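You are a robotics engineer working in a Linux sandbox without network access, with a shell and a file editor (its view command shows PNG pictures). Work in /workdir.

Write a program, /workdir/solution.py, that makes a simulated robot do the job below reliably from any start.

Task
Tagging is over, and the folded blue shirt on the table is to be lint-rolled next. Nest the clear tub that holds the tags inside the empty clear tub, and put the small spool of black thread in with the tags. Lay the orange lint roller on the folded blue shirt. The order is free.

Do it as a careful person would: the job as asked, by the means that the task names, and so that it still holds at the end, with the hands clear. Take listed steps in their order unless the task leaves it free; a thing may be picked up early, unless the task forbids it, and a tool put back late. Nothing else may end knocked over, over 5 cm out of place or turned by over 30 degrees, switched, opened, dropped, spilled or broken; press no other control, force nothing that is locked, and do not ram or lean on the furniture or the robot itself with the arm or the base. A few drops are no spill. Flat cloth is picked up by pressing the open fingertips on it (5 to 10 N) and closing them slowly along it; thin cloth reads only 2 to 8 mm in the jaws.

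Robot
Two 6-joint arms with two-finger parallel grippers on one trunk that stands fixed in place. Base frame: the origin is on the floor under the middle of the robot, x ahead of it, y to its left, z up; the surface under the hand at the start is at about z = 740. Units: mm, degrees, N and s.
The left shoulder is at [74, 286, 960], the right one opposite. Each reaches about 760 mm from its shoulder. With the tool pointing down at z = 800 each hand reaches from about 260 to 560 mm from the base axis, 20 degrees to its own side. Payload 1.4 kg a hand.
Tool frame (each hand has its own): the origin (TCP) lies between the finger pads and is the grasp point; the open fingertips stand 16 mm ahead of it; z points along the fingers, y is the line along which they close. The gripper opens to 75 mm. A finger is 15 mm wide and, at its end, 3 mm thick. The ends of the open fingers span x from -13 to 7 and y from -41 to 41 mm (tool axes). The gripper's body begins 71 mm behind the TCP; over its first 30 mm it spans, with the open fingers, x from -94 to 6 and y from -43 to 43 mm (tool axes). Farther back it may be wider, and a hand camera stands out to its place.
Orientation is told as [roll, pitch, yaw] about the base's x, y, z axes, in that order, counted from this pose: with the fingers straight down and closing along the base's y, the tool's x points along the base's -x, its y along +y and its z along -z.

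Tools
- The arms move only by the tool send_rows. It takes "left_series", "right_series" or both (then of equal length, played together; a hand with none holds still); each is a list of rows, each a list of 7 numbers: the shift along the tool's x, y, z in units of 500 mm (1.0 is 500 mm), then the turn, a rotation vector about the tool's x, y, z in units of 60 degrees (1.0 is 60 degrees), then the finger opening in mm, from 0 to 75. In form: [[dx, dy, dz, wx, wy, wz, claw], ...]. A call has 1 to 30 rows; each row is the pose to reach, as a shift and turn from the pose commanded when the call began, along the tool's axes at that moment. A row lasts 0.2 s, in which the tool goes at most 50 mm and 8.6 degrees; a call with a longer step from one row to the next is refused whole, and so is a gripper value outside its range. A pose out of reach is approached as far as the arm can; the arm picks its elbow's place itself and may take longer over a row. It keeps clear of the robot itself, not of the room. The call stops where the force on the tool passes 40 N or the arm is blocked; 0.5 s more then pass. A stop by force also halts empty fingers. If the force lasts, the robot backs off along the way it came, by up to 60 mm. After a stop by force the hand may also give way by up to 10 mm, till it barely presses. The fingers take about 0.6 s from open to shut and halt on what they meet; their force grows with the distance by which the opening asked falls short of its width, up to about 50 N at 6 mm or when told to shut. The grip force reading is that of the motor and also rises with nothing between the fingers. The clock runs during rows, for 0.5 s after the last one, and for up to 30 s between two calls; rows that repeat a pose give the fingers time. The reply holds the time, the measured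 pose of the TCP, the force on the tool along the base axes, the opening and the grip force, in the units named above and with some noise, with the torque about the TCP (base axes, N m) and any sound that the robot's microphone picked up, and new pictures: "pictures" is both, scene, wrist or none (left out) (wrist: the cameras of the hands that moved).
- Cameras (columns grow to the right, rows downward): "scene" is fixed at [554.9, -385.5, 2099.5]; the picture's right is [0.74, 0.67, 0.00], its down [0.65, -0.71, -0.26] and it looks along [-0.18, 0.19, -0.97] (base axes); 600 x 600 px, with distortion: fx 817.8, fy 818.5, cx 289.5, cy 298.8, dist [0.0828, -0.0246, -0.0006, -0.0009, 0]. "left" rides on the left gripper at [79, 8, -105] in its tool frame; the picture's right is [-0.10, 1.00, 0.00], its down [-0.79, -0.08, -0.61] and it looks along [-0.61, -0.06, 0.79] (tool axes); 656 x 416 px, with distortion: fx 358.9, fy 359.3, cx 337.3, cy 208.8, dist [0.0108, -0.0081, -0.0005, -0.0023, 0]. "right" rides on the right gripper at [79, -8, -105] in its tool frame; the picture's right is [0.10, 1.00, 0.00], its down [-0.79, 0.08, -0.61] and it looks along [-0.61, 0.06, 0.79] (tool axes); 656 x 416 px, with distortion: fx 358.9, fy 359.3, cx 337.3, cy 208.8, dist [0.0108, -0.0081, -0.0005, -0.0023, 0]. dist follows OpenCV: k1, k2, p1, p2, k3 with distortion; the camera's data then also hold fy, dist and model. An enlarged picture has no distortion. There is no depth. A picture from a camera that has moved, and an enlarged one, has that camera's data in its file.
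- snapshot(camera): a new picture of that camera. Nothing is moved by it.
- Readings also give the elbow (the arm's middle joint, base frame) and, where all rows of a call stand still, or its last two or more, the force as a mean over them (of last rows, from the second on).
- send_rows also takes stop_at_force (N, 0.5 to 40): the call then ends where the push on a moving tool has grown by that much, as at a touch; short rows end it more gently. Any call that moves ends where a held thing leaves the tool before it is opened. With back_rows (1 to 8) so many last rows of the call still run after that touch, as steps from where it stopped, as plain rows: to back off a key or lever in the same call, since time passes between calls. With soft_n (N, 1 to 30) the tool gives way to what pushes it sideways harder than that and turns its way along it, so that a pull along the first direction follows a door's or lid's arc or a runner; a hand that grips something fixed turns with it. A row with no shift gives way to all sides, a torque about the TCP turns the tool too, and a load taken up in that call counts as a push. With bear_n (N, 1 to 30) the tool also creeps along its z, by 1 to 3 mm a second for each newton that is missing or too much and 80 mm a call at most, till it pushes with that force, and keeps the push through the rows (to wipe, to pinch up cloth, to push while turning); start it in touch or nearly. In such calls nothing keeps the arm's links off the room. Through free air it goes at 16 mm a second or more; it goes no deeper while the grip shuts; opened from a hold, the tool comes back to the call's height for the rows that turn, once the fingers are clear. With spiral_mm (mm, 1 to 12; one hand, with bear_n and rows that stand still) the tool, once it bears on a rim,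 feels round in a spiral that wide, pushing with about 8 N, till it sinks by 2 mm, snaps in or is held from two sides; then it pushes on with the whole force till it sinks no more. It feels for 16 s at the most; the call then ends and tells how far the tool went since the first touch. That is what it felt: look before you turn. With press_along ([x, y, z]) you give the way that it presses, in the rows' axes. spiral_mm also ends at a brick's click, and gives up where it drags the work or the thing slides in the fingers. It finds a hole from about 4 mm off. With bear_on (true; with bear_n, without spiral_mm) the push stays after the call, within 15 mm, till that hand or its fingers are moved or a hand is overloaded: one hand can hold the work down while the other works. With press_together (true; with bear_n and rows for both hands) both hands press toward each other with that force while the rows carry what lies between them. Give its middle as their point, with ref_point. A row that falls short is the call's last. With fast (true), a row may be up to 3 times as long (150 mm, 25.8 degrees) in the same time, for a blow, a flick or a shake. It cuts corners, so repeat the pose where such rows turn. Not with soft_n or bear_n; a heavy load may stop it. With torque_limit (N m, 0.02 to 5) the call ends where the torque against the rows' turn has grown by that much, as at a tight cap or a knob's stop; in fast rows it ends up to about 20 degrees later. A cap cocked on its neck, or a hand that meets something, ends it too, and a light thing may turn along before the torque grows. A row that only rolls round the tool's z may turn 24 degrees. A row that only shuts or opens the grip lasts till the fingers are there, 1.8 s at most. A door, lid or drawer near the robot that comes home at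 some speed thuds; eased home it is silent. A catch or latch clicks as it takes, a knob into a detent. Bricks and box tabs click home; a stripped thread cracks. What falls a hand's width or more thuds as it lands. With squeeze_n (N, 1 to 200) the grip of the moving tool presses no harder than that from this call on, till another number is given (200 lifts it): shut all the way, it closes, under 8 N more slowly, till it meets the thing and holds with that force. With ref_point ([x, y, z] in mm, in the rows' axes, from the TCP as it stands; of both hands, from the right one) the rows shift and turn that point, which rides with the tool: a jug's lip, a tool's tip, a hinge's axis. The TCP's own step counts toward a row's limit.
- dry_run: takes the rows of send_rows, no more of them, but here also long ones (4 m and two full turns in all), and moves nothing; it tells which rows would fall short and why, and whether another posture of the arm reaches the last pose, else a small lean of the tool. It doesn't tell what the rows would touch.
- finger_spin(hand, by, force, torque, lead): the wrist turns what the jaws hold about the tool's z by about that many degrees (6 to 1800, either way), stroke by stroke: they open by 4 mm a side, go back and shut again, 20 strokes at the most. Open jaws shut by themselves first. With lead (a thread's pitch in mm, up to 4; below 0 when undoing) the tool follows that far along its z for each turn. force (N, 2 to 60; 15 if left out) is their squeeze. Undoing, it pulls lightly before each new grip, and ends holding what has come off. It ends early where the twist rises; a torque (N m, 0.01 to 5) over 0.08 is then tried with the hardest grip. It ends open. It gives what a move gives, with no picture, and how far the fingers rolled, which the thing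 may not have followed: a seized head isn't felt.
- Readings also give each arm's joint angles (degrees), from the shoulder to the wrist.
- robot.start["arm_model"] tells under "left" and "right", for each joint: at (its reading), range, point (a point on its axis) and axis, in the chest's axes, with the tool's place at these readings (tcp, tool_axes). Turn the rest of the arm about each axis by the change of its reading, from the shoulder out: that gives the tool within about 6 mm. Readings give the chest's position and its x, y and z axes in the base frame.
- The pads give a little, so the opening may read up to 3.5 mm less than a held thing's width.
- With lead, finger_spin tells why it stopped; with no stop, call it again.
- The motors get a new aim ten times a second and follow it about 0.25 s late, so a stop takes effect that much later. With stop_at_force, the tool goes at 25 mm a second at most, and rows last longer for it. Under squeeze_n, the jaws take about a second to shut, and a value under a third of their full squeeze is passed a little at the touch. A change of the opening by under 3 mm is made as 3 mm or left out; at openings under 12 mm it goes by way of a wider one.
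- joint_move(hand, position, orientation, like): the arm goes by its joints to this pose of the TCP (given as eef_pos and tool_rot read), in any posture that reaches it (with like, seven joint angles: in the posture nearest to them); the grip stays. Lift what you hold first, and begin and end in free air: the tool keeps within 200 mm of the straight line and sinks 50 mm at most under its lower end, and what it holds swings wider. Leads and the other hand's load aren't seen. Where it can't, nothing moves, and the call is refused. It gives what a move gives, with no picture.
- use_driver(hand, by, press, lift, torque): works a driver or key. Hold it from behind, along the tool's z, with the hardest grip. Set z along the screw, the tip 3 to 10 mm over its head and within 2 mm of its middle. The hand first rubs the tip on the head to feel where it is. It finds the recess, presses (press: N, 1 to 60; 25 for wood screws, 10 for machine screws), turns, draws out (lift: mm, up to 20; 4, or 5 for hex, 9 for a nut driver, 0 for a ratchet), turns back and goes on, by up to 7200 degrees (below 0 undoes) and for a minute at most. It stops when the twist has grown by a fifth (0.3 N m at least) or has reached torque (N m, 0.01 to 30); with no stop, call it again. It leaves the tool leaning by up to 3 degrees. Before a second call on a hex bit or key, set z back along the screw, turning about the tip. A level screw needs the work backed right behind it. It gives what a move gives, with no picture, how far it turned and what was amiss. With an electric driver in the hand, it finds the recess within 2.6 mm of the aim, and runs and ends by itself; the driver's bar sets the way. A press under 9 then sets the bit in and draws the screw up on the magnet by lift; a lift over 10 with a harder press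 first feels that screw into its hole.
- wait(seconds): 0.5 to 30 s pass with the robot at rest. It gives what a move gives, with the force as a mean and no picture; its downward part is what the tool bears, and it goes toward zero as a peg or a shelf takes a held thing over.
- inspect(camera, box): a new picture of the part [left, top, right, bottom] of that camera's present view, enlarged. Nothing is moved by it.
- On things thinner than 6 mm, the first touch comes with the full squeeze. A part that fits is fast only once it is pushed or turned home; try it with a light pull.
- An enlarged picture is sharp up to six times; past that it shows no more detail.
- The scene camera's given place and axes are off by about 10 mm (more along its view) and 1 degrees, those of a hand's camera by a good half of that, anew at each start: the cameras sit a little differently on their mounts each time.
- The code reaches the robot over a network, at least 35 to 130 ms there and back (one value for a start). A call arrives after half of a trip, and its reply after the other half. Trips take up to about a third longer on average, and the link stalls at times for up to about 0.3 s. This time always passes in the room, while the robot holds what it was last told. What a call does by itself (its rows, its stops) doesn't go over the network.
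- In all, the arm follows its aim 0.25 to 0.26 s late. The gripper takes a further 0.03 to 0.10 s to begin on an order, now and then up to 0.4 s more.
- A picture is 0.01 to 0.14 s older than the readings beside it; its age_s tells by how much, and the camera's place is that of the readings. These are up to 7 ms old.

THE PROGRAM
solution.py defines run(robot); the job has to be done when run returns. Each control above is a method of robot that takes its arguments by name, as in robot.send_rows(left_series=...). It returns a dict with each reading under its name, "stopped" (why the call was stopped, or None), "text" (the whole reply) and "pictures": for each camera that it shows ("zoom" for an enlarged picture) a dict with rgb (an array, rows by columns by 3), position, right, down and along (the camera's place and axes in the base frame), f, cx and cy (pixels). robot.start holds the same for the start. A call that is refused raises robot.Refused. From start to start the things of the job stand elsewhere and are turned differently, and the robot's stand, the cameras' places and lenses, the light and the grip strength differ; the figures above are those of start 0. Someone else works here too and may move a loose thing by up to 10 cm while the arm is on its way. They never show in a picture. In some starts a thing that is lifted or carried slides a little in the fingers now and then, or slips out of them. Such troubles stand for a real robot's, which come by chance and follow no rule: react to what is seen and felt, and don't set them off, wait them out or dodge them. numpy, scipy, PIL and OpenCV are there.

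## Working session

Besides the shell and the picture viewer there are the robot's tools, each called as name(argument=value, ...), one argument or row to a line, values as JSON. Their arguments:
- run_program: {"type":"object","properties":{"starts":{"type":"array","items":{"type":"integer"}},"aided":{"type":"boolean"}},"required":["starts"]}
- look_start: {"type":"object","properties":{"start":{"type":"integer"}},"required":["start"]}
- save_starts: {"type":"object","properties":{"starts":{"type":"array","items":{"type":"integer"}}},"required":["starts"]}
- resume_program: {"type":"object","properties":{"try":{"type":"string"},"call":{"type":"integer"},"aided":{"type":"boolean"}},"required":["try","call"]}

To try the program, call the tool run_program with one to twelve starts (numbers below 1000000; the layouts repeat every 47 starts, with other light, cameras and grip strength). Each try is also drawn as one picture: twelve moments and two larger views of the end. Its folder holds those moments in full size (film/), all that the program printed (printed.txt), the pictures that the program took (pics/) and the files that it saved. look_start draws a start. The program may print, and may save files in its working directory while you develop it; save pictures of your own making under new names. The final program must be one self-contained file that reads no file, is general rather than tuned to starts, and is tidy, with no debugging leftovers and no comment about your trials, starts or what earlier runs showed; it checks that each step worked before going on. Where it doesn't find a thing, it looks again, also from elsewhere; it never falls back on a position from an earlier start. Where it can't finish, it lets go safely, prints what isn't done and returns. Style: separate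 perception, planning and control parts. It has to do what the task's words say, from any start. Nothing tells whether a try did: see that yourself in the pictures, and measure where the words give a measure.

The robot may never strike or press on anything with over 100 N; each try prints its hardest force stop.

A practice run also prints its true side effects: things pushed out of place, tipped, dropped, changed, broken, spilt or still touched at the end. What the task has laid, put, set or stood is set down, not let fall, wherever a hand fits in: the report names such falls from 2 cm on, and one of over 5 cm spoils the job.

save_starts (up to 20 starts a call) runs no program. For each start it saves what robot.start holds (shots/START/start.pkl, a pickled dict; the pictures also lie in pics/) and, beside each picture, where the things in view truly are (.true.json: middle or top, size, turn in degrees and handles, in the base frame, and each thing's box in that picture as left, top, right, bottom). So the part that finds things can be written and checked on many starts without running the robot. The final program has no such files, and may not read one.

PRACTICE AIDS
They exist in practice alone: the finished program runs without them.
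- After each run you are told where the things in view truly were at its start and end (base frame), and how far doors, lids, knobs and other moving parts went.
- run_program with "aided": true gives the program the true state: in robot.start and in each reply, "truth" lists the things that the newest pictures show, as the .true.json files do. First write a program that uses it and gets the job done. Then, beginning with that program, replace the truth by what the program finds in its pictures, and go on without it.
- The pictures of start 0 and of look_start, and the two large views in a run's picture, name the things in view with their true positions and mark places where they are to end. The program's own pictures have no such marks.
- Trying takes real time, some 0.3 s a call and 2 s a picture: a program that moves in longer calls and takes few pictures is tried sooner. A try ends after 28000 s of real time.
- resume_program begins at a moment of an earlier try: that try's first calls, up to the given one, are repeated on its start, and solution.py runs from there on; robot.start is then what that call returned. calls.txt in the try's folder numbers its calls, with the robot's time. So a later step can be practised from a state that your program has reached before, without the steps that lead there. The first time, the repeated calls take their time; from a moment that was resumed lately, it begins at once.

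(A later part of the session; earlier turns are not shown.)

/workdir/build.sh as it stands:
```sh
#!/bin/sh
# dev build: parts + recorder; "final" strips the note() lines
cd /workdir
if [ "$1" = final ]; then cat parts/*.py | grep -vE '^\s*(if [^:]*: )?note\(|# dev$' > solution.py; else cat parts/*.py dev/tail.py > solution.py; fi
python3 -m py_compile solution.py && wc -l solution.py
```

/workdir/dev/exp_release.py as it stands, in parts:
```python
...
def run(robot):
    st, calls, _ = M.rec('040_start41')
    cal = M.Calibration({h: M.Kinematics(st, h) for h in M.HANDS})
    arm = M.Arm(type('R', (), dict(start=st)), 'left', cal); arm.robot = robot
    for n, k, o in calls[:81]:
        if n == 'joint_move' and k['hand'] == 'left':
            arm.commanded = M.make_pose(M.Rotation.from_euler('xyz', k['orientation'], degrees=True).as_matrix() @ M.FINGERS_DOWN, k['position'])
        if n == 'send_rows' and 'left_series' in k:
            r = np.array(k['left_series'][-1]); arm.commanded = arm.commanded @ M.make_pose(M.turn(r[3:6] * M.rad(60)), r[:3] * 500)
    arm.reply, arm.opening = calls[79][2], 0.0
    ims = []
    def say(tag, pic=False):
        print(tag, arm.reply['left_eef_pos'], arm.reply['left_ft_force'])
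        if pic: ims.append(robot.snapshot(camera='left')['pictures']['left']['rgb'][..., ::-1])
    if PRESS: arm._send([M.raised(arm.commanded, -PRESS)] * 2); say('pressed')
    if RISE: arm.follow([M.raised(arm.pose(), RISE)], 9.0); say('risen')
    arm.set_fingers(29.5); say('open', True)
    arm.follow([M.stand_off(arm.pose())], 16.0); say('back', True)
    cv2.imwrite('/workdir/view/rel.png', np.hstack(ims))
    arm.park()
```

```bash
cd /workdir; cat runs/048_start523/calls.txt | grep -vE 'inspect' | tr '\n' ';' | sed 's/ s / /g; s/send_rows/rows/g; s/snapshot/snap/g; s/joint_move/jm/g'; echo; ls runs/048_start523/pics | grep -E 'left|right' | grep png | tr '\n' ' '
```

```text
1 2.2 jm;2 3.5 jm;12 30.5 jm;13 32.0 wait;14 33.0 wait;15 33.1 snap;16 33.8 dry_run;17 35.0 rows;18 36.0 wait;19 36.0 snap;20 37.6 rows;21 38.7 rows;22 40.1 rows;23 41.1 rows;24 43.6 rows;25 45.0 rows;26 46.0 wait;27 46.1 snap;28 50.4 rows;29 50.5 dry_run;30 51.9 rows;31 52.9 wait;32 52.9 snap;33 55.5 rows;34 56.8 rows;35 57.8 rows;36 58.7 rows;37 60.5 rows;38 61.5 rows;39 63.0 rows;40 64.2 rows;41 66.0 jm;51 84.9 jm;52 86.2 wait;53 87.3 wait;54 87.3 snap;55 89.5 jm;56 90.8 wait;57 91.8 wait;58 91.9 snap;59 92.3 dry_run;60 93.6 jm;61 95.2 wait;62 96.3 wait;63 96.3 snap;64 96.9 dry_run;65 98.0 rows;66 99.1 wait;67 99.1 snap;68 100.6 rows;69 101.7 rows;70 103.1 rows;71 104.7 rows;72 106.0 rows;73 107.0 wait;74 107.1 snap;75 111.2 rows;76 111.2 dry_run;77 114.2 rows;78 115.2 wait;79 115.3 snap;80 120.5 rows;81 121.6 wait;82 121.6 snap;83 124.6 rows;84 126.4 rows;85 127.3 rows;86 128.4 wait;87 128.4 snap;88 132.1 rows;89 133.2 wait;90 133.2 snap;91 137.3 rows;92 137.4 dry_run;93 140.2 rows;94 141.2 wait;95 141.2 snap;96 146.3 rows;97 147.3 wait;98 147.3 snap;99 150.4 rows;100 152.2 rows;101 153.2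 wait;102 153.2 snap;103 156.8 rows;104 157.7 rows;105 159.3 rows;106 160.8 rows;107 162.7 jm;117 187.7 jm;118 189.5 wait;119 190.5 wait;120 190.6 snap;121 191.3 dry_run;122 192.7 rows;123 193.7 wait;124 193.8 snap;125 196.3 rows;126 197.4 rows;127 199.0 rows;128 200.0 rows;129 200.9 rows;130 202.1 rows;131 203.4 rows;132 204.5 wait;133 204.5 snap;134 208.7 rows;135 209.7 rows;136 210.8 rows;137 211.8 rows;138 212.7 rows;139 213.7 rows;140 214.7 rows;141 215.6 rows;142 217.2 rows;143 218.3 rows;144 219.5 jm;
000_left.png 000_right.png 016_right.png 021_right.png 030_right.png 036_right.png 062_left.png 067_left.png 073_left.png 077_left.png 085_left.png 091_left.png 095_left.png 101_left.png 104_left.png 110_left.png 114_left.png 118_left.png 138_right.png 142_right.png 152_right.png 
```

View /workdir/runs/048_start523/film.png

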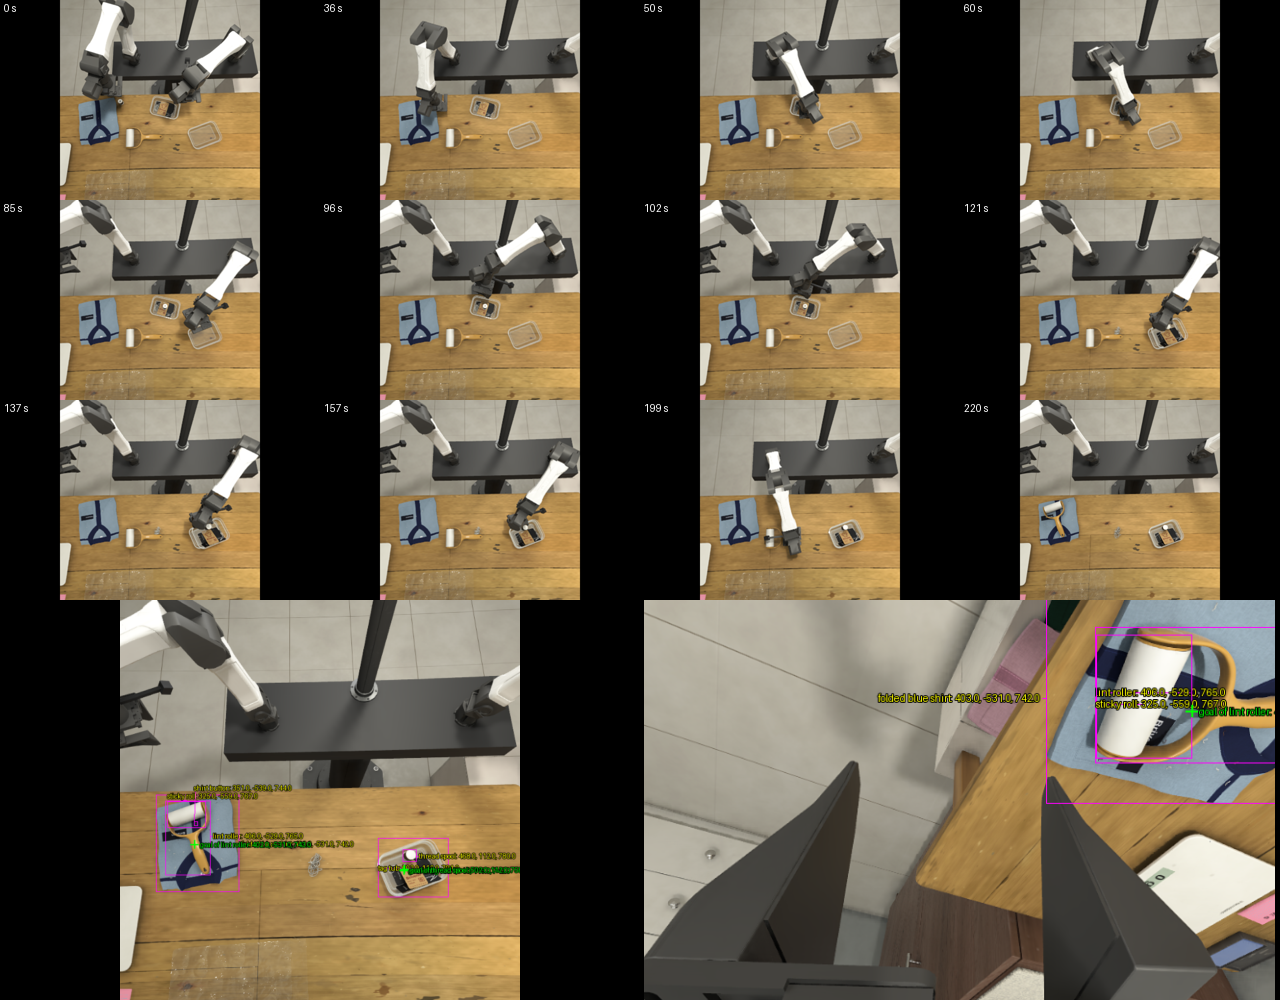

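```bash
cd /workdir; python3 -c "
import cv2,numpy as np
def g(r,ns): return [cv2.resize(cv2.imread(f'runs/{r}/pics/{n}_left.png'),(492,312)) for n in ns]
a=g('048_start523',['077','085','091'])
cv2.imwrite('view/j.png',np.hstack(a))"; cat runs/048_start238/calls.txt | grep -vE 'inspect' | tr '\n' ';' | sed 's/ s / /g; s/send_rows/rows/g; s/snapshot/snap/g; s/joint_move/jm/g' | cut -c400-1800; echo; ls runs/048_start238/pics | grep -E 'left|right' | grep png | tr '\n' ' '; cat dev/exp_close.py
```

```text
41 70.1 jm;51 91.1 jm;52 92.5 wait;53 93.6 wait;54 93.7 snap;55 94.4 dry_run;56 95.6 rows;57 96.6 wait;58 96.7 snap;59 100.6 rows;60 101.8 rows;61 103.2 rows;62 104.8 rows;63 107.8 rows;64 108.9 wait;65 108.9 snap;66 110.0 rows;67 111.1 wait;68 111.2 snap;69 112.3 rows;70 113.9 rows;71 115.1 rows;72 116.3 jm;82 132.4 jm;83 133.8 wait;84 134.8 wait;85 134.9 snap;86 137.2 jm;87 138.6 wait;88 139.7 wait;89 139.7 snap;90 140.3 dry_run;91 141.5 rows;92 142.6 wait;93 142.6 snap;94 145.1 rows;95 146.3 rows;96 147.7 rows;97 148.7 rows;98 150.8 rows;99 152.2 rows;100 153.3 wait;101 153.3 snap;102 161.1 rows;103 161.2 dry_run;104 162.6 rows;105 163.7 wait;106 163.8 snap;107 167.7 rows;108 168.8 wait;109 168.8 snap;110 172.1 rows;111 173.9 rows;112 175.0 wait;113 175.1 snap;114 178.6 rows;115 179.6 rows;116 181.2 rows;117 182.2 rows;118 183.5 jm;128 205.6 jm;129 207.4 wait;130 208.4 wait;131 208.5 snap;132 208.9 dry_run;133 210.7 rows;134 211.7 wait;135 211.8 snap;136 214.0 rows;137 215.4 rows;138 216.8 jm;148 244.9 jm;149 246.1 wait;150 247.2 wait;151 247.3 snap;152 247.7 dry_run;153 249.3 rows;154 250.4 wait;155 250.5 snap;156 252.2 rows;157 253.4 rows;158 254.8 rows;159 255.8 rows;160 257.2 rows;161 258.2 wait;162 258.3 snap;163 263.3 rows;164 264.4 rows;165 265.6 rows;166 266.9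 rows;167 268.3 rows;168 269.7 rows;169 271.3 rows;170 272.7 rows;171 274.6 jm;

000_left.png 000_right.png 016_left.png 021_left.png 032_left.png 038_left.png 063_left.png 068_left.png 077_left.png 080_left.png 099_left.png 104_left.png 108_left.png 117_left.png 123_left.png 126_left.png 131_left.png 151_left.png 155_left.png 173_left.png 177_left.png 185_left.png import numpy as np, cv2
MODE='MODE_HERE'
def run(robot):
    ims=[]
    def snap(t):
        im=robot.snapshot(camera='left')['pictures']['left']['rgb'].copy(); cv2.putText(im,t,(10,25),0,.7,(255,255,255),2); ims.append(cv2.resize(im,None,fx=.7,fy=.7,interpolation=cv2.INTER_AREA))
    def go(rows,**k):
        r=robot.send_rows(left_series=rows,**k); print(r['time'],r['left_eef_pos'],r['left_ft_force'],r['left_finger_gap'],r['left_grip_force']); return r
    Z=[0.]*6
    snap('before')
    if MODE=='plain': go([Z+[0]],squeeze_n=35.)
    if MODE=='slow': go([Z+[0]],squeeze_n=5.); snap('soft'); go([Z+[0]],squeeze_n=35.)
    if MODE=='rows': go([Z+[g] for g in (24,19,15,12,8.5,5)],squeeze_n=35.); snap('soft'); go([Z+[0]],squeeze_n=35.)
    snap('shut')
    go([[-0.012,-0.019,-0.047,0.021,-0.013,0.013,0.0],[-0.014,-0.024,-0.067,0.02,-0.009,0.013,0.0],[-0.016,-0.029,-0.088,0.019,-0.006,0.014,0.0],[-0.016,-0.029,-0.088,0.019,-0.006,0.014,0.0]])
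    snap('lifted')
    cv2.imwrite('/workdir/view/close_%s.png'%MODE,np.hstack(ims+[0*ims[0]]*(4-len(ims)))[...,::-1])
```

View /workdir/view/j.png

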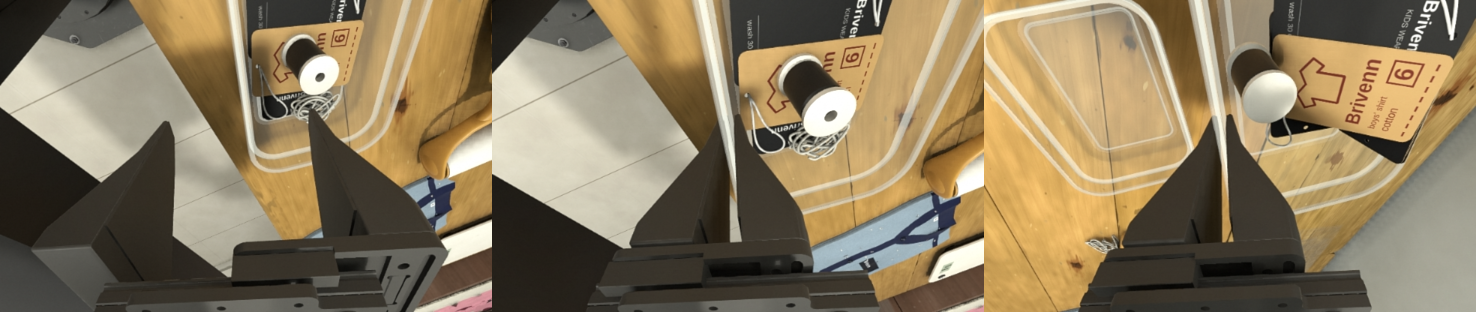

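```bash
cd /workdir; ./build.sh
```

```text
2713 solution.py
```

run_program(
  starts=[523],
)

```text
start 523: the program ran to its end; ended at 231 s after 165 calls; force stops 0; side effects: none; picture: runs/049_start523/film.png
truly, at the start (base frame, mm): tag tub middle [341.0, -116.0, 765.0], turned 165.0 degrees; lower plastic tub top [509.0, 107.0, 742.0], turned -161.0 degrees; thread spool middle [295.0, -395.0, 761.0], turned -170.0 degrees; tag tub top [341.0, -116.0, 742.0], turned 165.0 degrees; lint roller middle [517.0, -244.0, 763.0], turned -179.0 degrees; folded blue shirt middle [403.0, -531.0, 742.0], its own corners [[510.0, -486.0, 741.0], [518.0, -539.0, 741.0], [484.0, -443.0, 742.0], [508.0, -588.0, 743.0]], 30% lying open; length of tag string middle [351.0, -56.0, 744.0]; strung black hang tag middle [347.0, -94.0, 747.0], turned -109.0 degrees; bare black tag card middle [331.0, -107.0, 745.0], turned 166.0 degrees; bare black tag card middle [333.0, -102.0, 743.0], turned 166.0 degrees; tag string middle [380.0, -80.0, 746.0]; strung brown hang tag middle [338.0, -127.0, 747.0], turned 70.0 degrees; bare black tag card middle [326.0, -130.0, 746.0], turned 164.0 degrees; bare black tag card middle [325.0, -132.0, 745.0], turned 168.0 degrees; tag string middle [301.0, -144.0, 748.0]; hank of tag string middle [336.0, -171.0, 753.0]
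truly, at the end (base frame, mm): tag tub middle [504.0, 111.0, 781.0], turned -161.0 degrees; lower plastic tub top [502.0, 110.0, 742.0], turned -161.0 degrees; thread spool middle [499.0, 107.0, 785.0], turned -135.0 degrees; tag tub top [504.0, 111.0, 758.0], turned -161.0 degrees; lint roller middle [409.0, -528.0, 765.0], turned 110.0 degrees; folded blue shirt middle [403.0, -531.0, 742.0], its own corners [[510.0, -487.0, 741.0], [518.0, -539.0, 741.0], [484.0, -443.0, 742.0], [508.0, -588.0, 743.0]], 30% lying open; sticky roll middle [329.0, -557.0, 767.0], turned to -25.3 degrees (shut 0.0, open 360.0); shirt button middle [351.0, -539.0, 744.0], turned -81.0 degrees
truly, parts that move: sticky roll turns from 0 (shut) to 360 (open) degrees: -5.9 at the start, -25.3 to -5.9 on the way, -25.3 at the end
Trouble: the roller isn't seen where it was.
The job is done.
real 584 s, cpu 110 s
```

```bash
cd /workdir; d=$(ls runs | grep _start523 | tail -1); echo $d; grep -E 'plan tag|held|gap|seated|lookout|TROUBLE|down' runs/$d/log.txt | cut -c1-170
```

```text
049_start523
@23 gap 24.6 (-3.3 0.80 1.10)
@24 gap 24.6 (0.40 -0.90 -2.40)
@27 gap 24.6 (-3.9 -2.00 -0.40)
@27 lookout [-30.0 0.0 12.0]
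@32 gap 24.6 (0.20 0.00 1.00)
@34 down [-0.5 0.1 -0.5] 24.8 (1.70 0.60 5.1)
@47 plan tag tub left Nesting False 0.08 5.5 tilt 13.0 [275.8 -94.4 787.6] [505.5 115.5 761.5] (842.0 881.0 881.0 881.0 881.0)
@51 plan tag tub left Nesting False 0.08 5.5 tilt 13.0 [275.8 -94.4 787.6] [505.5 115.5 761.5] (842.0 881.0 881.0 881.0 881.0)
@63 gap 5.4 (-1.70 4.4 1.40)
@64 gap 5.4 (-0.60 4.5 -2.00)
@66 held [0.7 1.6 3.3] [0.6 0.4 0.1] 1.00 0.97
@67 gap 5.4 (-7.3 5.8 -1.00)
@67 lookout [120.0 120.0 12.0]
@71 held [1.3 1.4 2.0] [-1.7 0.3 0.1] 0.99 0.95
@72 gap 5.4 (3.8 -4.2 -0.60)
@74 held [0.3 1.2 3.0] [-2.1 0.6 -0.1] 0.92 0.97
@76 down [-0.5 2.0 5.7] 5.4 (-1.40 1.60 5.4)
@77 down [0.5 1.7 1.8] 5.4 (-0.90 -0.50 5.6)
@79 held [-2.2 1.9 4.2] [-2.1 -3.5 -0.6] 0.83 0.97
@79 seated [-2.2 7.4 3.9] 4.4
@80 gap 5.4 (-0.40 0.30 -3.0)
@82 held [-1.5 1.9 2.4] [-1.4 -3.7 -0.4] 0.83 0.97
@83 gap 5.4 (3.4 -3.5 1.00)
@83 lookout [120.0 90.0 12.0]
@87 held [-1.9 1.9 4.3] [-2.1 -3.7 -0.4] 0.99 0.97
@88 gap 5.4 (4.3 -4.4 -0.90)
@90 held [-2.2 1.6 3.7] [-2.1 -3.4 -0.7] 0.90 0.97
@92 down [1.0 -0.9 1.9] 5.4 (0.60 0.40 3.6)
@94 held [-2.4 1.8 3.9] [-1.7 -3.6 -0.5] 0.86 0.97
@94 seated [1.2 -0.3 3.0] 1.03
@119 TROUBLE the roller isn't seen where it was
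@142 gap 25.4 (2.40 1.70 -0.30)
@143 gap 25.4 (5.0 1.50 -2.40)
@146 gap 25.4 (3.8 -1.50 -1.90)
@152 down [1.8 0.6 -2.4] 25.4 (-7.6 2.40 0.60)
```

```bash
cd /workdir && ls parts && wc -l parts/*.py && cat build.sh
```

```text
00_head.py
10_camera.py
20_map.py
25_fit.py
28_hand.py
30_things.py
35_layout.py
40_kin.py
50_plan.py
60_arm.py
70_job.py
   134 parts/00_head.py
   150 parts/10_camera.py
   175 parts/20_map.py
   149 parts/25_fit.py
    73 parts/28_hand.py
   536 parts/30_things.py
   206 parts/35_layout.py
   202 parts/40_kin.py
   367 parts/50_plan.py
   158 parts/60_arm.py
   531 parts/70_job.py
  2681 total
#!/bin/sh
# dev build: parts + recorder; "final" strips the note() lines
cd /workdir
if [ "$1" = final ]; then cat parts/*.py | grep -vE '^\s*(if [^:]*: )?note\(|# dev$' > solution.py; else cat parts/*.py dev/tail.py > solution.py; fi
python3 -m py_compile solution.py && wc -l solution.py
```

```bash
cd /workdir && cat parts/70_job.py
```

```text
# ======================================================================================
# Control: moving one thing
# ======================================================================================

@dataclass(frozen=True)
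class Step:
    words: str
    thing: str
    target: str
    goals: object       # from the layout to the poses the thing may end in, each with a cost
    test: object        # from the layout to whether the step is done

    def can_be_judged(self, layout):
        return self.thing in layout and self.target in layout

    def is_done(self, layout):
        return self.can_be_judged(layout) and self.test(layout)


STEPS = (Step("put the spool in with the tags", "spool", "tag tub", spool_goals, spool_is_with_tags),
         Step("nest the tag tub in the empty tub", "tag tub", "empty tub", tub_goals, tubs_are_nested),
         Step("lay the lint roller on the shirt", "roller", "shirt", roller_goals, roller_is_on_shirt))
SQUEEZE = {"spool": 20.0, "tag tub": 35.0, "empty tub": 35.0, "roller": 200.0}


def attempt(action, *arguments):
    """Runs the action; tells whether it went through without trouble. A fit without a solution is trouble too."""
    try:
        action(*arguments)
    except (Trouble, np.linalg.LinAlgError) as trouble:
        print(f"Trouble: {trouble}.")
        note("TROUBLE", str(trouble))
        return False
    return True


class Move:
    """One try at a step: fetch the thing, carry it, set it down, and leave the hand empty and parked."""

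    DEMANDS = (1.0, np.inf), (0.35, np.inf)     # on a plan, from strict to lax: the hand's room and the most cost

    def __init__(self, job, step, thing):
        self.job, self.step, self.thing, self.layout = job, step, thing, job.layout
        self.arm = self.plan = self.start = self.grasp = None
        self.relay = self.holding = self.low = False
        self.room = 1.0

    def _planner(self, **options):
        target = None if self.relay else self.step.target
        return Planner(self.job.calibration, self.layout, self.thing, target, room=self.room, **options)

    def _bare_table(self, room):
        return self.job.scene.bare_table(room, transform(self.start, BODIES[self.thing]))

    def _table_goals(self):
        target = self.layout[self.step.target]
        middle = target.middle() if isinstance(target, Shirt) else target[:2, 3]
        return table_goals(self.thing, self.start, middle, self._bare_table(14.0))

    def _plans(self):
        """For each demand: direct plans first, then plans that rest the thing where a direct plan exists."""
        for room, most in self.DEMANDS:
            self.room, self.relay = room, False
            direct, goals = self._planner(), self.step.goals(self.layout)
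            yield from direct.plans(self.start, goals, most)
            self.relay = True
            for plan in itertools.islice(self._planner().plans(self.start, self._table_goals(), most), 30):
                if next(direct.plans(plan.goal, goals, 0.6 * most), None):
                    yield plan

    def _look(self):
        """A tub in the fingers hides too much of the table for the arm to learn from the view."""
        hidden = "tub" in self.thing and self.arm.opening == 0.0
        return self.arm.look(None if hidden else self.job.scene.table, bodies_of(self.layout))

    def _is_in_place(self, views, name):
        """Whether the first view that shows the thing has it where the layout does; if not, the layout is mended."""
        before = self.layout[name]
        for view in views:
            pose = confirm(view, name, self.layout)
            if pose is not None:
                self.layout[name] = pose
                return True
            found = find_things(view, grid_around(before, 260.0), [name], {} if "tub" in name else self.layout)
            if name in found and gap_between(found[name], before)[0] < 140.0:
                if cargo_of(self.layout, name):
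                    found.update(find_spool(view, grid_around(found[name], 120.0), found[name]))
                note("moved", name, found[name][:3, 3] - before[:3, 3])
                self.layout.update(found)
                return False
        self._note_unseen(name)
        return True

    def _note_unseen(self, name):
        if not self.job.doubt_is_settled(name):
            raise Trouble(f"the {name} isn't seen where it was")

    def _tool(self):
        """The tool's pose for the planned grasp of the thing as it lies."""
        return self.layout[self.thing] @ self.plan.grasp.tool

    def _choose(self):
        """Takes the best plan that hasn't failed before, and its arm."""
        self.start = self.layout[self.thing]
        self.plan = next((plan for plan in self._plans() if not self.job.has_failed(plan)), None)
        if self.plan is None:
            self.job.failed_plans.clear()
            raise Trouble(f"no arm has a way to move the {self.thing}")
        note("plan", self.thing, self.plan.hand, type(self).__name__, self.relay, self.plan.cost, self.plan.grasp.width, "tilt", np.degrees(np.arccos(min(1, -self._tool()[2, 2]))), self._tool()[:3, 3], self.plan.goal[:3, 3], [pose[2, 3].round() for pose in self.plan.path[::3]])
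        if self.arm is not self.job.arms[self.plan.hand]:
            self._leave()
            self.arm = self.job.arms[self.plan.hand]

    def _hover(self, pose):
        """Swings the hand to above its grasp of the thing at that pose."""
        self.arm.swing_to(self._planner().hover(self.plan.hand, pose @ self.plan.grasp.tool))

    def _can_be_followed(self):
        start, end = self._tool(), self.plan.goal @ self.plan.grasp.tool
        path = self.plan.path[::1 + len(self.plan.path) // 20] + self.plan.path[-1:]
        return self.arm.can_follow([stand_off(start), start, *path, end, stand_off(end)])

    def _line_up(self):
        """Goes to the stand-off, by sight; tells whether the thing still lies where the plan has it."""
        self.low = True
        for _ in range(3):
            self.arm.follow([stand_off(self._tool())], 25.0)
            if not self._is_in_place([self._look()], self.thing):
                return False
            if is_near(self.arm.pose(), stand_off(self._tool()), 7.0, 3.0):
                break
        return True

    def _approach(self):
        """Brings the open hand just before the thing, planning anew whenever that has been moved."""
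        for _ in range(10):
            self._rise()
            self._choose()
            if not attempt(self._hover, self.start):
                self.job.failed_plans.append(self.plan)
                continue
            view = self._look()
            if not self.arm.is_calibrated():
                self.job.calibrate(self.arm)
            elif self._is_in_place([view], self.thing):
                if not self._can_be_followed():
                    self.job.failed_plans.append(self.plan)
                elif self._line_up():
                    return
        raise Trouble(f"the hand doesn't get to the {self.thing}")

    def _check_grip(self):
        note("gap", self.arm.gap(), self.arm.reply[self.arm.hand + "_ft_force"])
        if not self.grasp.holds_at(self.arm.gap()):
            raise Trouble(f"the {self.thing} isn't in the fingers")

    def _take(self):
        self.start, self.grasp = self.layout[self.thing], self.plan.grasp
        self.arm.set_fingers(self.grasp.opening())
        for back, step, within in ((35.0, 18.0, 4.0), (0.0, 12.0, 2.0)):
            aim = drawn_back(self._tool(), back)
            self.arm.move_to(aim, step, within)
            x, y, ahead = transform(inverse(self.arm.pose()), aim[:3, 3])
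            if ahead > 6.0 or np.hypot(x, y) > 10.0:
                raise Trouble(f"something holds the hand off the {self.thing}")
        self.arm.set_fingers(0.0, squeeze_n=SQUEEZE[self.thing])
        self._check_grip()
        if self.arm.gap() > self.grasp.width + self.grasp.slack:
            raise Trouble(f"the fingers have caught more than they should of the {self.thing}")
        self.holding = True
        for name in cargo_of(self.layout, self.thing):
            del self.layout[name]

    def _load(self):
        """The pose of the thing in the fingers."""
        return self.arm.pose() @ inverse(self.grasp.tool)

    def _measure_load(self, view):
        """A small thing is taken to sit in the fingers as planned."""

    def _check_lift(self):
        """For a small thing the opening tells all."""

    def _look_at_load(self):
        self.layout[self.thing] = self._load()
        view = self._look()
        self._measure_load(view)
        self.layout[self.thing] = self._load()
        block_body(view, transform(self._load(), BODIES[self.thing]))
        return view

    def _deliver(self, goals):
        """Carries the thing to above the best of the goals; gives that goal and the tool's pose over it."""
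        for margin, grasp in itertools.product((1.5, -10.0), (self.grasp, self.plan.grasp)):
            planner = self._planner(least_margin=margin)
            plan = planner.delivery(self.arm.hand, grasp, self.arm.pose() @ inverse(grasp.tool), planner.free(goals))
            if plan is not None:
                self.grasp = grasp
                self.arm.follow(plan.path, 26.0)
                self._check_grip()
                return plan.goal, plan.path[-1]
        raise Trouble(f"the arm has no way on with the {self.thing}")

    def _glance_at(self, name):
        view = self.job.scene.glance(self.layout[name])
        block_body(view, transform(self._load(), BODIES[self.thing]))
        note("look", "scene", view=view)
        return view

    def _views_of_target(self, tool, view):
        """Views of the target tub: from beside the tool's pose over it, then from back where the load came from."""
        target = self.step.target
        rim = transform(self.layout[target], Tub.EDGES.points)
        way = self._planner().lookout(self.arm.hand, self.grasp, tool, view, tool @ inverse(self.arm.mount()), rim)
        note("lookout", way and way[-1][:3, 3] - tool[:3, 3])
        if way and self.arm.can_follow(way):
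            self.arm.follow(way, 26.0)
        yield self._look_at_load()
        yield self._glance_at(target)
        self._deliver([(self.start, 0.0)])
        yield self._glance_at(target)

    def _carry(self, view):
        """Brings the load, which the view shows, over its goal, following a tub that has been moved; gives the goal."""
        target = self.step.target
        if self.relay or target == "shirt":
            return self._deliver([(self.plan.goal, 0.0)] if self.relay else self.step.goals(self.layout))[0]
        for _ in range(3):
            goal, tool = self._deliver(self.step.goals(self.layout))
            goal_in_target = inverse(self.layout[target]) @ goal
            if self._is_in_place(self._views_of_target(tool, view), target):
                others = [(pose, cost + 5.0) for pose, cost in self.step.goals(self.layout)]
                return self._deliver([(self.layout[target] @ goal_in_target, 0.0)] + others)[0]
        raise Trouble(f"the {target} doesn't stay in place")

    def _come_down(self, tool):
        for _ in range(2):
            self.arm.follow([raised(tool, -2.0)], 9.0)
            note("down", step_between(tool, self.arm.pose())[:3], self.arm.gap(), self.arm.reply[self.arm.hand + "_ft_force"])
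            if self.arm.pose()[2, 3] < tool[2, 3] + 2.0:
                break

    def _lower_to(self, goal):
        tool = goal @ self.grasp.tool
        self.arm.move_to(raised(tool, min(self.arm.pose()[2, 3] - tool[2, 3], 42.0)), 16.0, 2.5)
        self._come_down(tool)

    def _set_down(self, goal):
        self._lower_to(goal)
        self.holding = False

    def _transport(self):
        self.arm.follow([raised(self._tool(), 32.0)], 12.0)
        self._check_grip()
        view = self._look_at_load()
        self._check_lift()
        self._set_down(self._carry(view))

    def _rise(self):
        """Draws the hand back along its fingers and up into free air."""
        if self.low:
            tool = self.arm.pose()
            self.arm.follow([stand_off(tool)], 16.0)
            hover = self._planner().hover(self.arm.hand, tool)
            self.arm.opening = WIDE_OPEN
            self.arm.follow([raised(stand_off(tool), 20.0) if hover is None else hover], 30.0)
            self.low = False

    def _put_aside(self):
        """Sets down what the hand still holds: where it came from, or else on bare table."""
        self.relay = True
        goals = [(self.start, 0.0)] + [(pose, cost + 5.0) for pose, cost in self._table_goals()]
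        self._set_down(self._deliver(goals)[0])

    def _lower_in_place(self):
        self.arm.lower(transform(self._load(), BODIES[self.thing])[:, 2].min() - TABLE_Z)

    def _let_go(self):
        for action in (self._put_aside, self._lower_in_place):
            if self.holding and self.grasp.holds_at(self.arm.gap()):
                attempt(action)
        if self.low and self.arm.opening == 0.0:
            self.layout[self.thing] = self._load()
            attempt(self.arm.set_fingers, max(self.grasp.opening(), min(self.arm.gap() + 15.0, WIDE_OPEN)))

    def _leave(self):
        if self.arm is not None:
            for action in (self._rise, self.arm.park):
                attempt(action)

    def run(self):
        try:
            self._approach()
            self._take()
            self._transport()
        except Trouble:
            self.job.failed_plans += [self.plan] if self.plan else []
            raise
        finally:
            self._let_go()
            self._leave()


class Nesting(Move):
    """A tub is large enough for its slant in the fingers to matter, and may catch on the other's rim.

    Two easy grasps, with a rest on the table between them, are therefore liked better than an awkward one. Once the
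    tubs have touched, the empty one may cling to the load; if it is gone from its place, both are put there.
    """

    DEMANDS = (1.0, 3.8), *Move.DEMANDS

    def __init__(self, job, step, thing):
        super().__init__(job, step, thing)
        self.scouts = set()
        self.touched = self.clings = False

    def _choose(self):
        """Each arm first looks at the goal with its hand empty, to learn its own error there."""
        super()._choose()
        if not self.relay and self.arm not in self.scouts and gap_between(self.start, self.plan.goal)[0] > 100.0:
            self.scouts.add(self.arm)
            if attempt(self._hover, self.plan.goal):
                view = self._look()
                if self.arm.is_calibrated():
                    self._is_in_place([view], self.step.target)
                self._choose()

    def _take(self):
        super()._take()
        self.touched = clearance(transform(self.start, BODIES[self.thing]), self._planner().target) < 5.0

    def _views_of_target(self, tool, view):
        return itertools.islice(super()._views_of_target(tool, view), 2 if self.touched else None)

    def _note_unseen(self, name):
        self.clings = self.touched
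        if not self.clings:
            super()._note_unseen(name)

    def _measure_load(self, view):
        """Mends the grasp by what the view shows of the tub; tells whether it shows it well.

        The tub is taken to have left its planned seat in the fingers only if that explains the view clearly better.
        """
        tool = self.arm.pose()
        fit = Tub.fit_held(view, tool @ inverse(self.plan.grasp.tool), tool, 4.0, 3.0)
        if fit.share < 0.85:
            swung = Tub.fit_held(view, self._load(), tool, 8.0, 27.0)
            fit = swung if swung.share > fit.share + 0.15 else fit
        change = inverse(self.plan.grasp.tool) @ inverse(fit.pose) @ self.arm.pose()  # dev
        note("held", change[:3, 3], np.degrees(turn_vector(change[:3, :3])), fit.share, fit.in_view)
        if shows_well := fit.share > 0.5:
            self.grasp = Grasp(inverse(fit.pose) @ tool, self.grasp.width)
        return shows_well

    def _check_lift(self):
        """A tub that is seen to have swung, or isn't seen and hangs by its flange, is put back before it falls."""
        by_flange = self.grasp is self.plan.grasp and self.arm.gap() < Tub.FLANGE_OUT[0] - Tub.FLANGE_IN[0] + 0.2
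        if by_flange or not is_near(self.grasp.tool, self.plan.grasp.tool, 12.0, 9.0):
            self.grasp = self.plan.grasp
            super()._set_down(self.start)
            raise Trouble(f"the {self.thing} hangs badly in the fingers")

    def _is_seated(self, goal, rise, degrees):
        note("seated", step_between(goal, self._load())[:3], np.degrees(tilt_of(self._load())))
        return self._load()[2, 3] < goal[2, 3] + rise and tilt_of(self._load()) < rad(degrees)

    def _ease_off(self):
        """Takes the outer fingertip off the lower tub's rim, so that the hand doesn't spring when it opens."""
        self.arm.follow([raised(self.arm.pose(), 2.0)], 9.0)
        self.holding = False

    def _set_down(self, goal):
        """A tub that catches is lifted and lowered again. If it then is nearly in, it is left there for a new grasp."""
        tries_left = 2
        while not (self.relay or self.clings):
            if not tries_left:
                raise Trouble(f"the {self.thing} doesn't go into its seat")
            tries_left -= 1
            self._look_at_load()
            self._lower_to(goal)
            seated = self._measure_load(self._look()) and self._is_seated(goal, 4.5, 3.2)
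            if seated or (not tries_left and self._is_seated(goal, 24.0, 12.0)):
                self._ease_off()
                return
            self.arm.follow([raised(self.arm.pose(), 45.0)], 12.0)
            self._check_grip()
            self.touched = True
            goal = self._carry(self._look_at_load())
        super()._set_down(goal)


class Laying(Move):
    """The roller may droop in the fingers. If its roll lands early, the grip is eased so that it can level out."""

    def _lower_to(self, goal):
        tool = goal @ self.grasp.tool
        for height in (45.0, 30.0, 20.0, 10.0, 2.0):
            aim = raised(tool, min(self.arm.pose()[2, 3] - tool[2, 3], height))
            self.arm.follow([aim], 9.0)
            note("lay", height, step_between(aim, self.arm.pose())[:3], self.arm.reply[self.arm.hand + "_ft_force"])
            if not is_near(self.arm.pose(), aim, 6.0, 3.0):
                self.arm.set_fingers(0.0, squeeze_n=5.0)
                break
        self._come_down(tool)


class Slide(Move):
    """Draws a thing along the table, out from under the robot's platform."""

    def _planner(self, **options):
        return SlidePlanner(self.job.calibration, self.layout, self.thing, None, **options)

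    def _plans(self):
        planner, home = self._planner(), self.job.homes.setdefault(self.thing, self.start)
        return planner.plans(self.start, nearby_goals(self.thing, home, planner.platform, self._bare_table(0.0)))

    def _transport(self):
        """The thing lags in the fingers, so the last bit is slid by sight."""
        self.holding = False
        self.arm.follow(self.plan.path, 10.0)
        for _ in range(3):
            self._check_grip()
            self.layout[self.thing] = self._load()
            pose = confirm(self._look(), self.thing, self.layout)
            if pose is None or is_near(pose, self.plan.goal, 2.0, 1.5):
                break
            self.arm.move_to(self.plan.goal @ inverse(pose) @ self.arm.pose(), 6.0, 2.0)


# ======================================================================================
# Control: the job
# ======================================================================================

class Job:
    """Surveys the table, makes a move that is still needed, and surveys again till all is seen to be done."""

    TRIES = 9

    def __init__(self, robot):
        self.robot = robot
        self.calibration = Calibration({hand: Kinematics(robot.start, hand) for hand in HANDS})
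        self.arms = {hand: Arm(robot, hand, self.calibration) for hand in HANDS}
        self.scene = SceneCamera(robot)
        self.layout, self.doubted, self.homes, self.failed_plans = {}, {}, {}, []

    def has_failed(self, plan):
        return any(plan.hand == failed.hand and is_near(plan.path[0], failed.path[0], 10.0, 7.0)
                   for failed in self.failed_plans)

    def doubt_is_settled(self, name):
        """Whether a hand failed to see the thing here before, and a survey has shown it here again since."""
        before, self.doubted[name] = self.doubted.get(name), self.layout[name]
        return before is not None and gap_between(before, self.layout[name])[0] < 8.0

    def _views_from_above(self, arm):
        """Views from poses that together cover the table on the arm's side."""
        is_bare = self.scene.bare_table(0.0)
        for bearing, distance in itertools.product(rad([-10, -45, 25]), (260.0, 400.0)):
            yaw = arm.side * bearing
            position = np.append(arm.kinematics.base + distance * np.array([np.cos(yaw), np.sin(yaw)]), 930.0)
            pose = self.calibration.base() @ tool_pose(position, yaw)
            below = pose[:3, 3] + lattice((120, 20), (120, 20), (0, 1))
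            if is_bare(below).mean() > 0.25 and attempt(arm.swing_to, pose):
                yield arm.look(self.scene.table, bodies_of(self.layout))

    def calibrate(self, arm):
        if not any(arm.is_calibrated() for _ in self._views_from_above(arm)):
            raise Trouble(f"the {arm.hand} hand's camera finds no part of the table that it knows")

    def _missing(self):
        return [name for name in THINGS if name not in self.layout]

    def _search_with(self, arm):
        views = self._views_from_above(arm)
        while self._missing() and (view := next(views, None)):
            area = grid_around(shifted(view.pose, 180.0 * unit(view.pose[:3, 2] * [1, 1, 0])), 300.0)
            self.layout.update(find_things(view, area, self._missing(), self.layout))
        attempt(arm.park)

    def survey(self):
        """Finds the things anew: with the scene camera, twice if need be, and then with the hands' cameras."""
        for arm in self.arms.values():
            attempt(arm.park)
        before, self.layout = self.layout, self.scene.survey(self.layout)
        if not self.calibration.seen:
            self.calibration.anchor(self.scene.base)
        for hand, arm in self.arms.items():
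            if not before and not arm.is_calibrated():
                start = self.robot.start
                arm.place(View(start["pictures"][hand]), start, self.scene.table, bodies_of(self.layout))
        if self._missing():
            self.layout = {**self.layout, **self.scene.survey(before)}
        for hand in reversed(HANDS):
            self._search_with(self.arms[hand])
        note("layout", {name: pose.middle() if name == "shirt" else (inverse(self.calibration.base()) @ pose)[:3, 3] for name, pose in self.layout.items()}, [step.is_done(self.layout) for step in STEPS], view=self.scene.view, layout=self.layout)

    def undone(self):
        return [step for step in STEPS if not step.is_done(self.layout)]

    def _next_move(self, step):
        for name in (step.thing, step.target):
            if name in BODIES and Planner(self.calibration, self.layout, name, None).is_caught(self.layout[name]):
                return Slide(self, step, name)
        return {"spool": Move, "tag tub": Nesting, "roller": Laying}[step.thing](self, step, step.thing)

    def run(self):
        tries = dict.fromkeys(STEPS, 0)
        while True:
            self.survey()
            steps = [step for step in self.undone() if step.can_be_judged(self.layout) and tries[step] < self.TRIES]
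            if not steps:
                return
            step = min(steps, key=lambda step: tries[step] // 3)
            tries[step] += 1
            attempt(self._next_move(step).run)


def run(robot):
    job = Job(robot)
    try:
        job.run()
    except robot.Refused as refusal:
        print(f"The robot refused a call: {refusal}")
    for step in job.undone():
        print(f"Not done, or not seen to be done: {step.words}.")
    if not job.undone():
        print("The job is done.")
```

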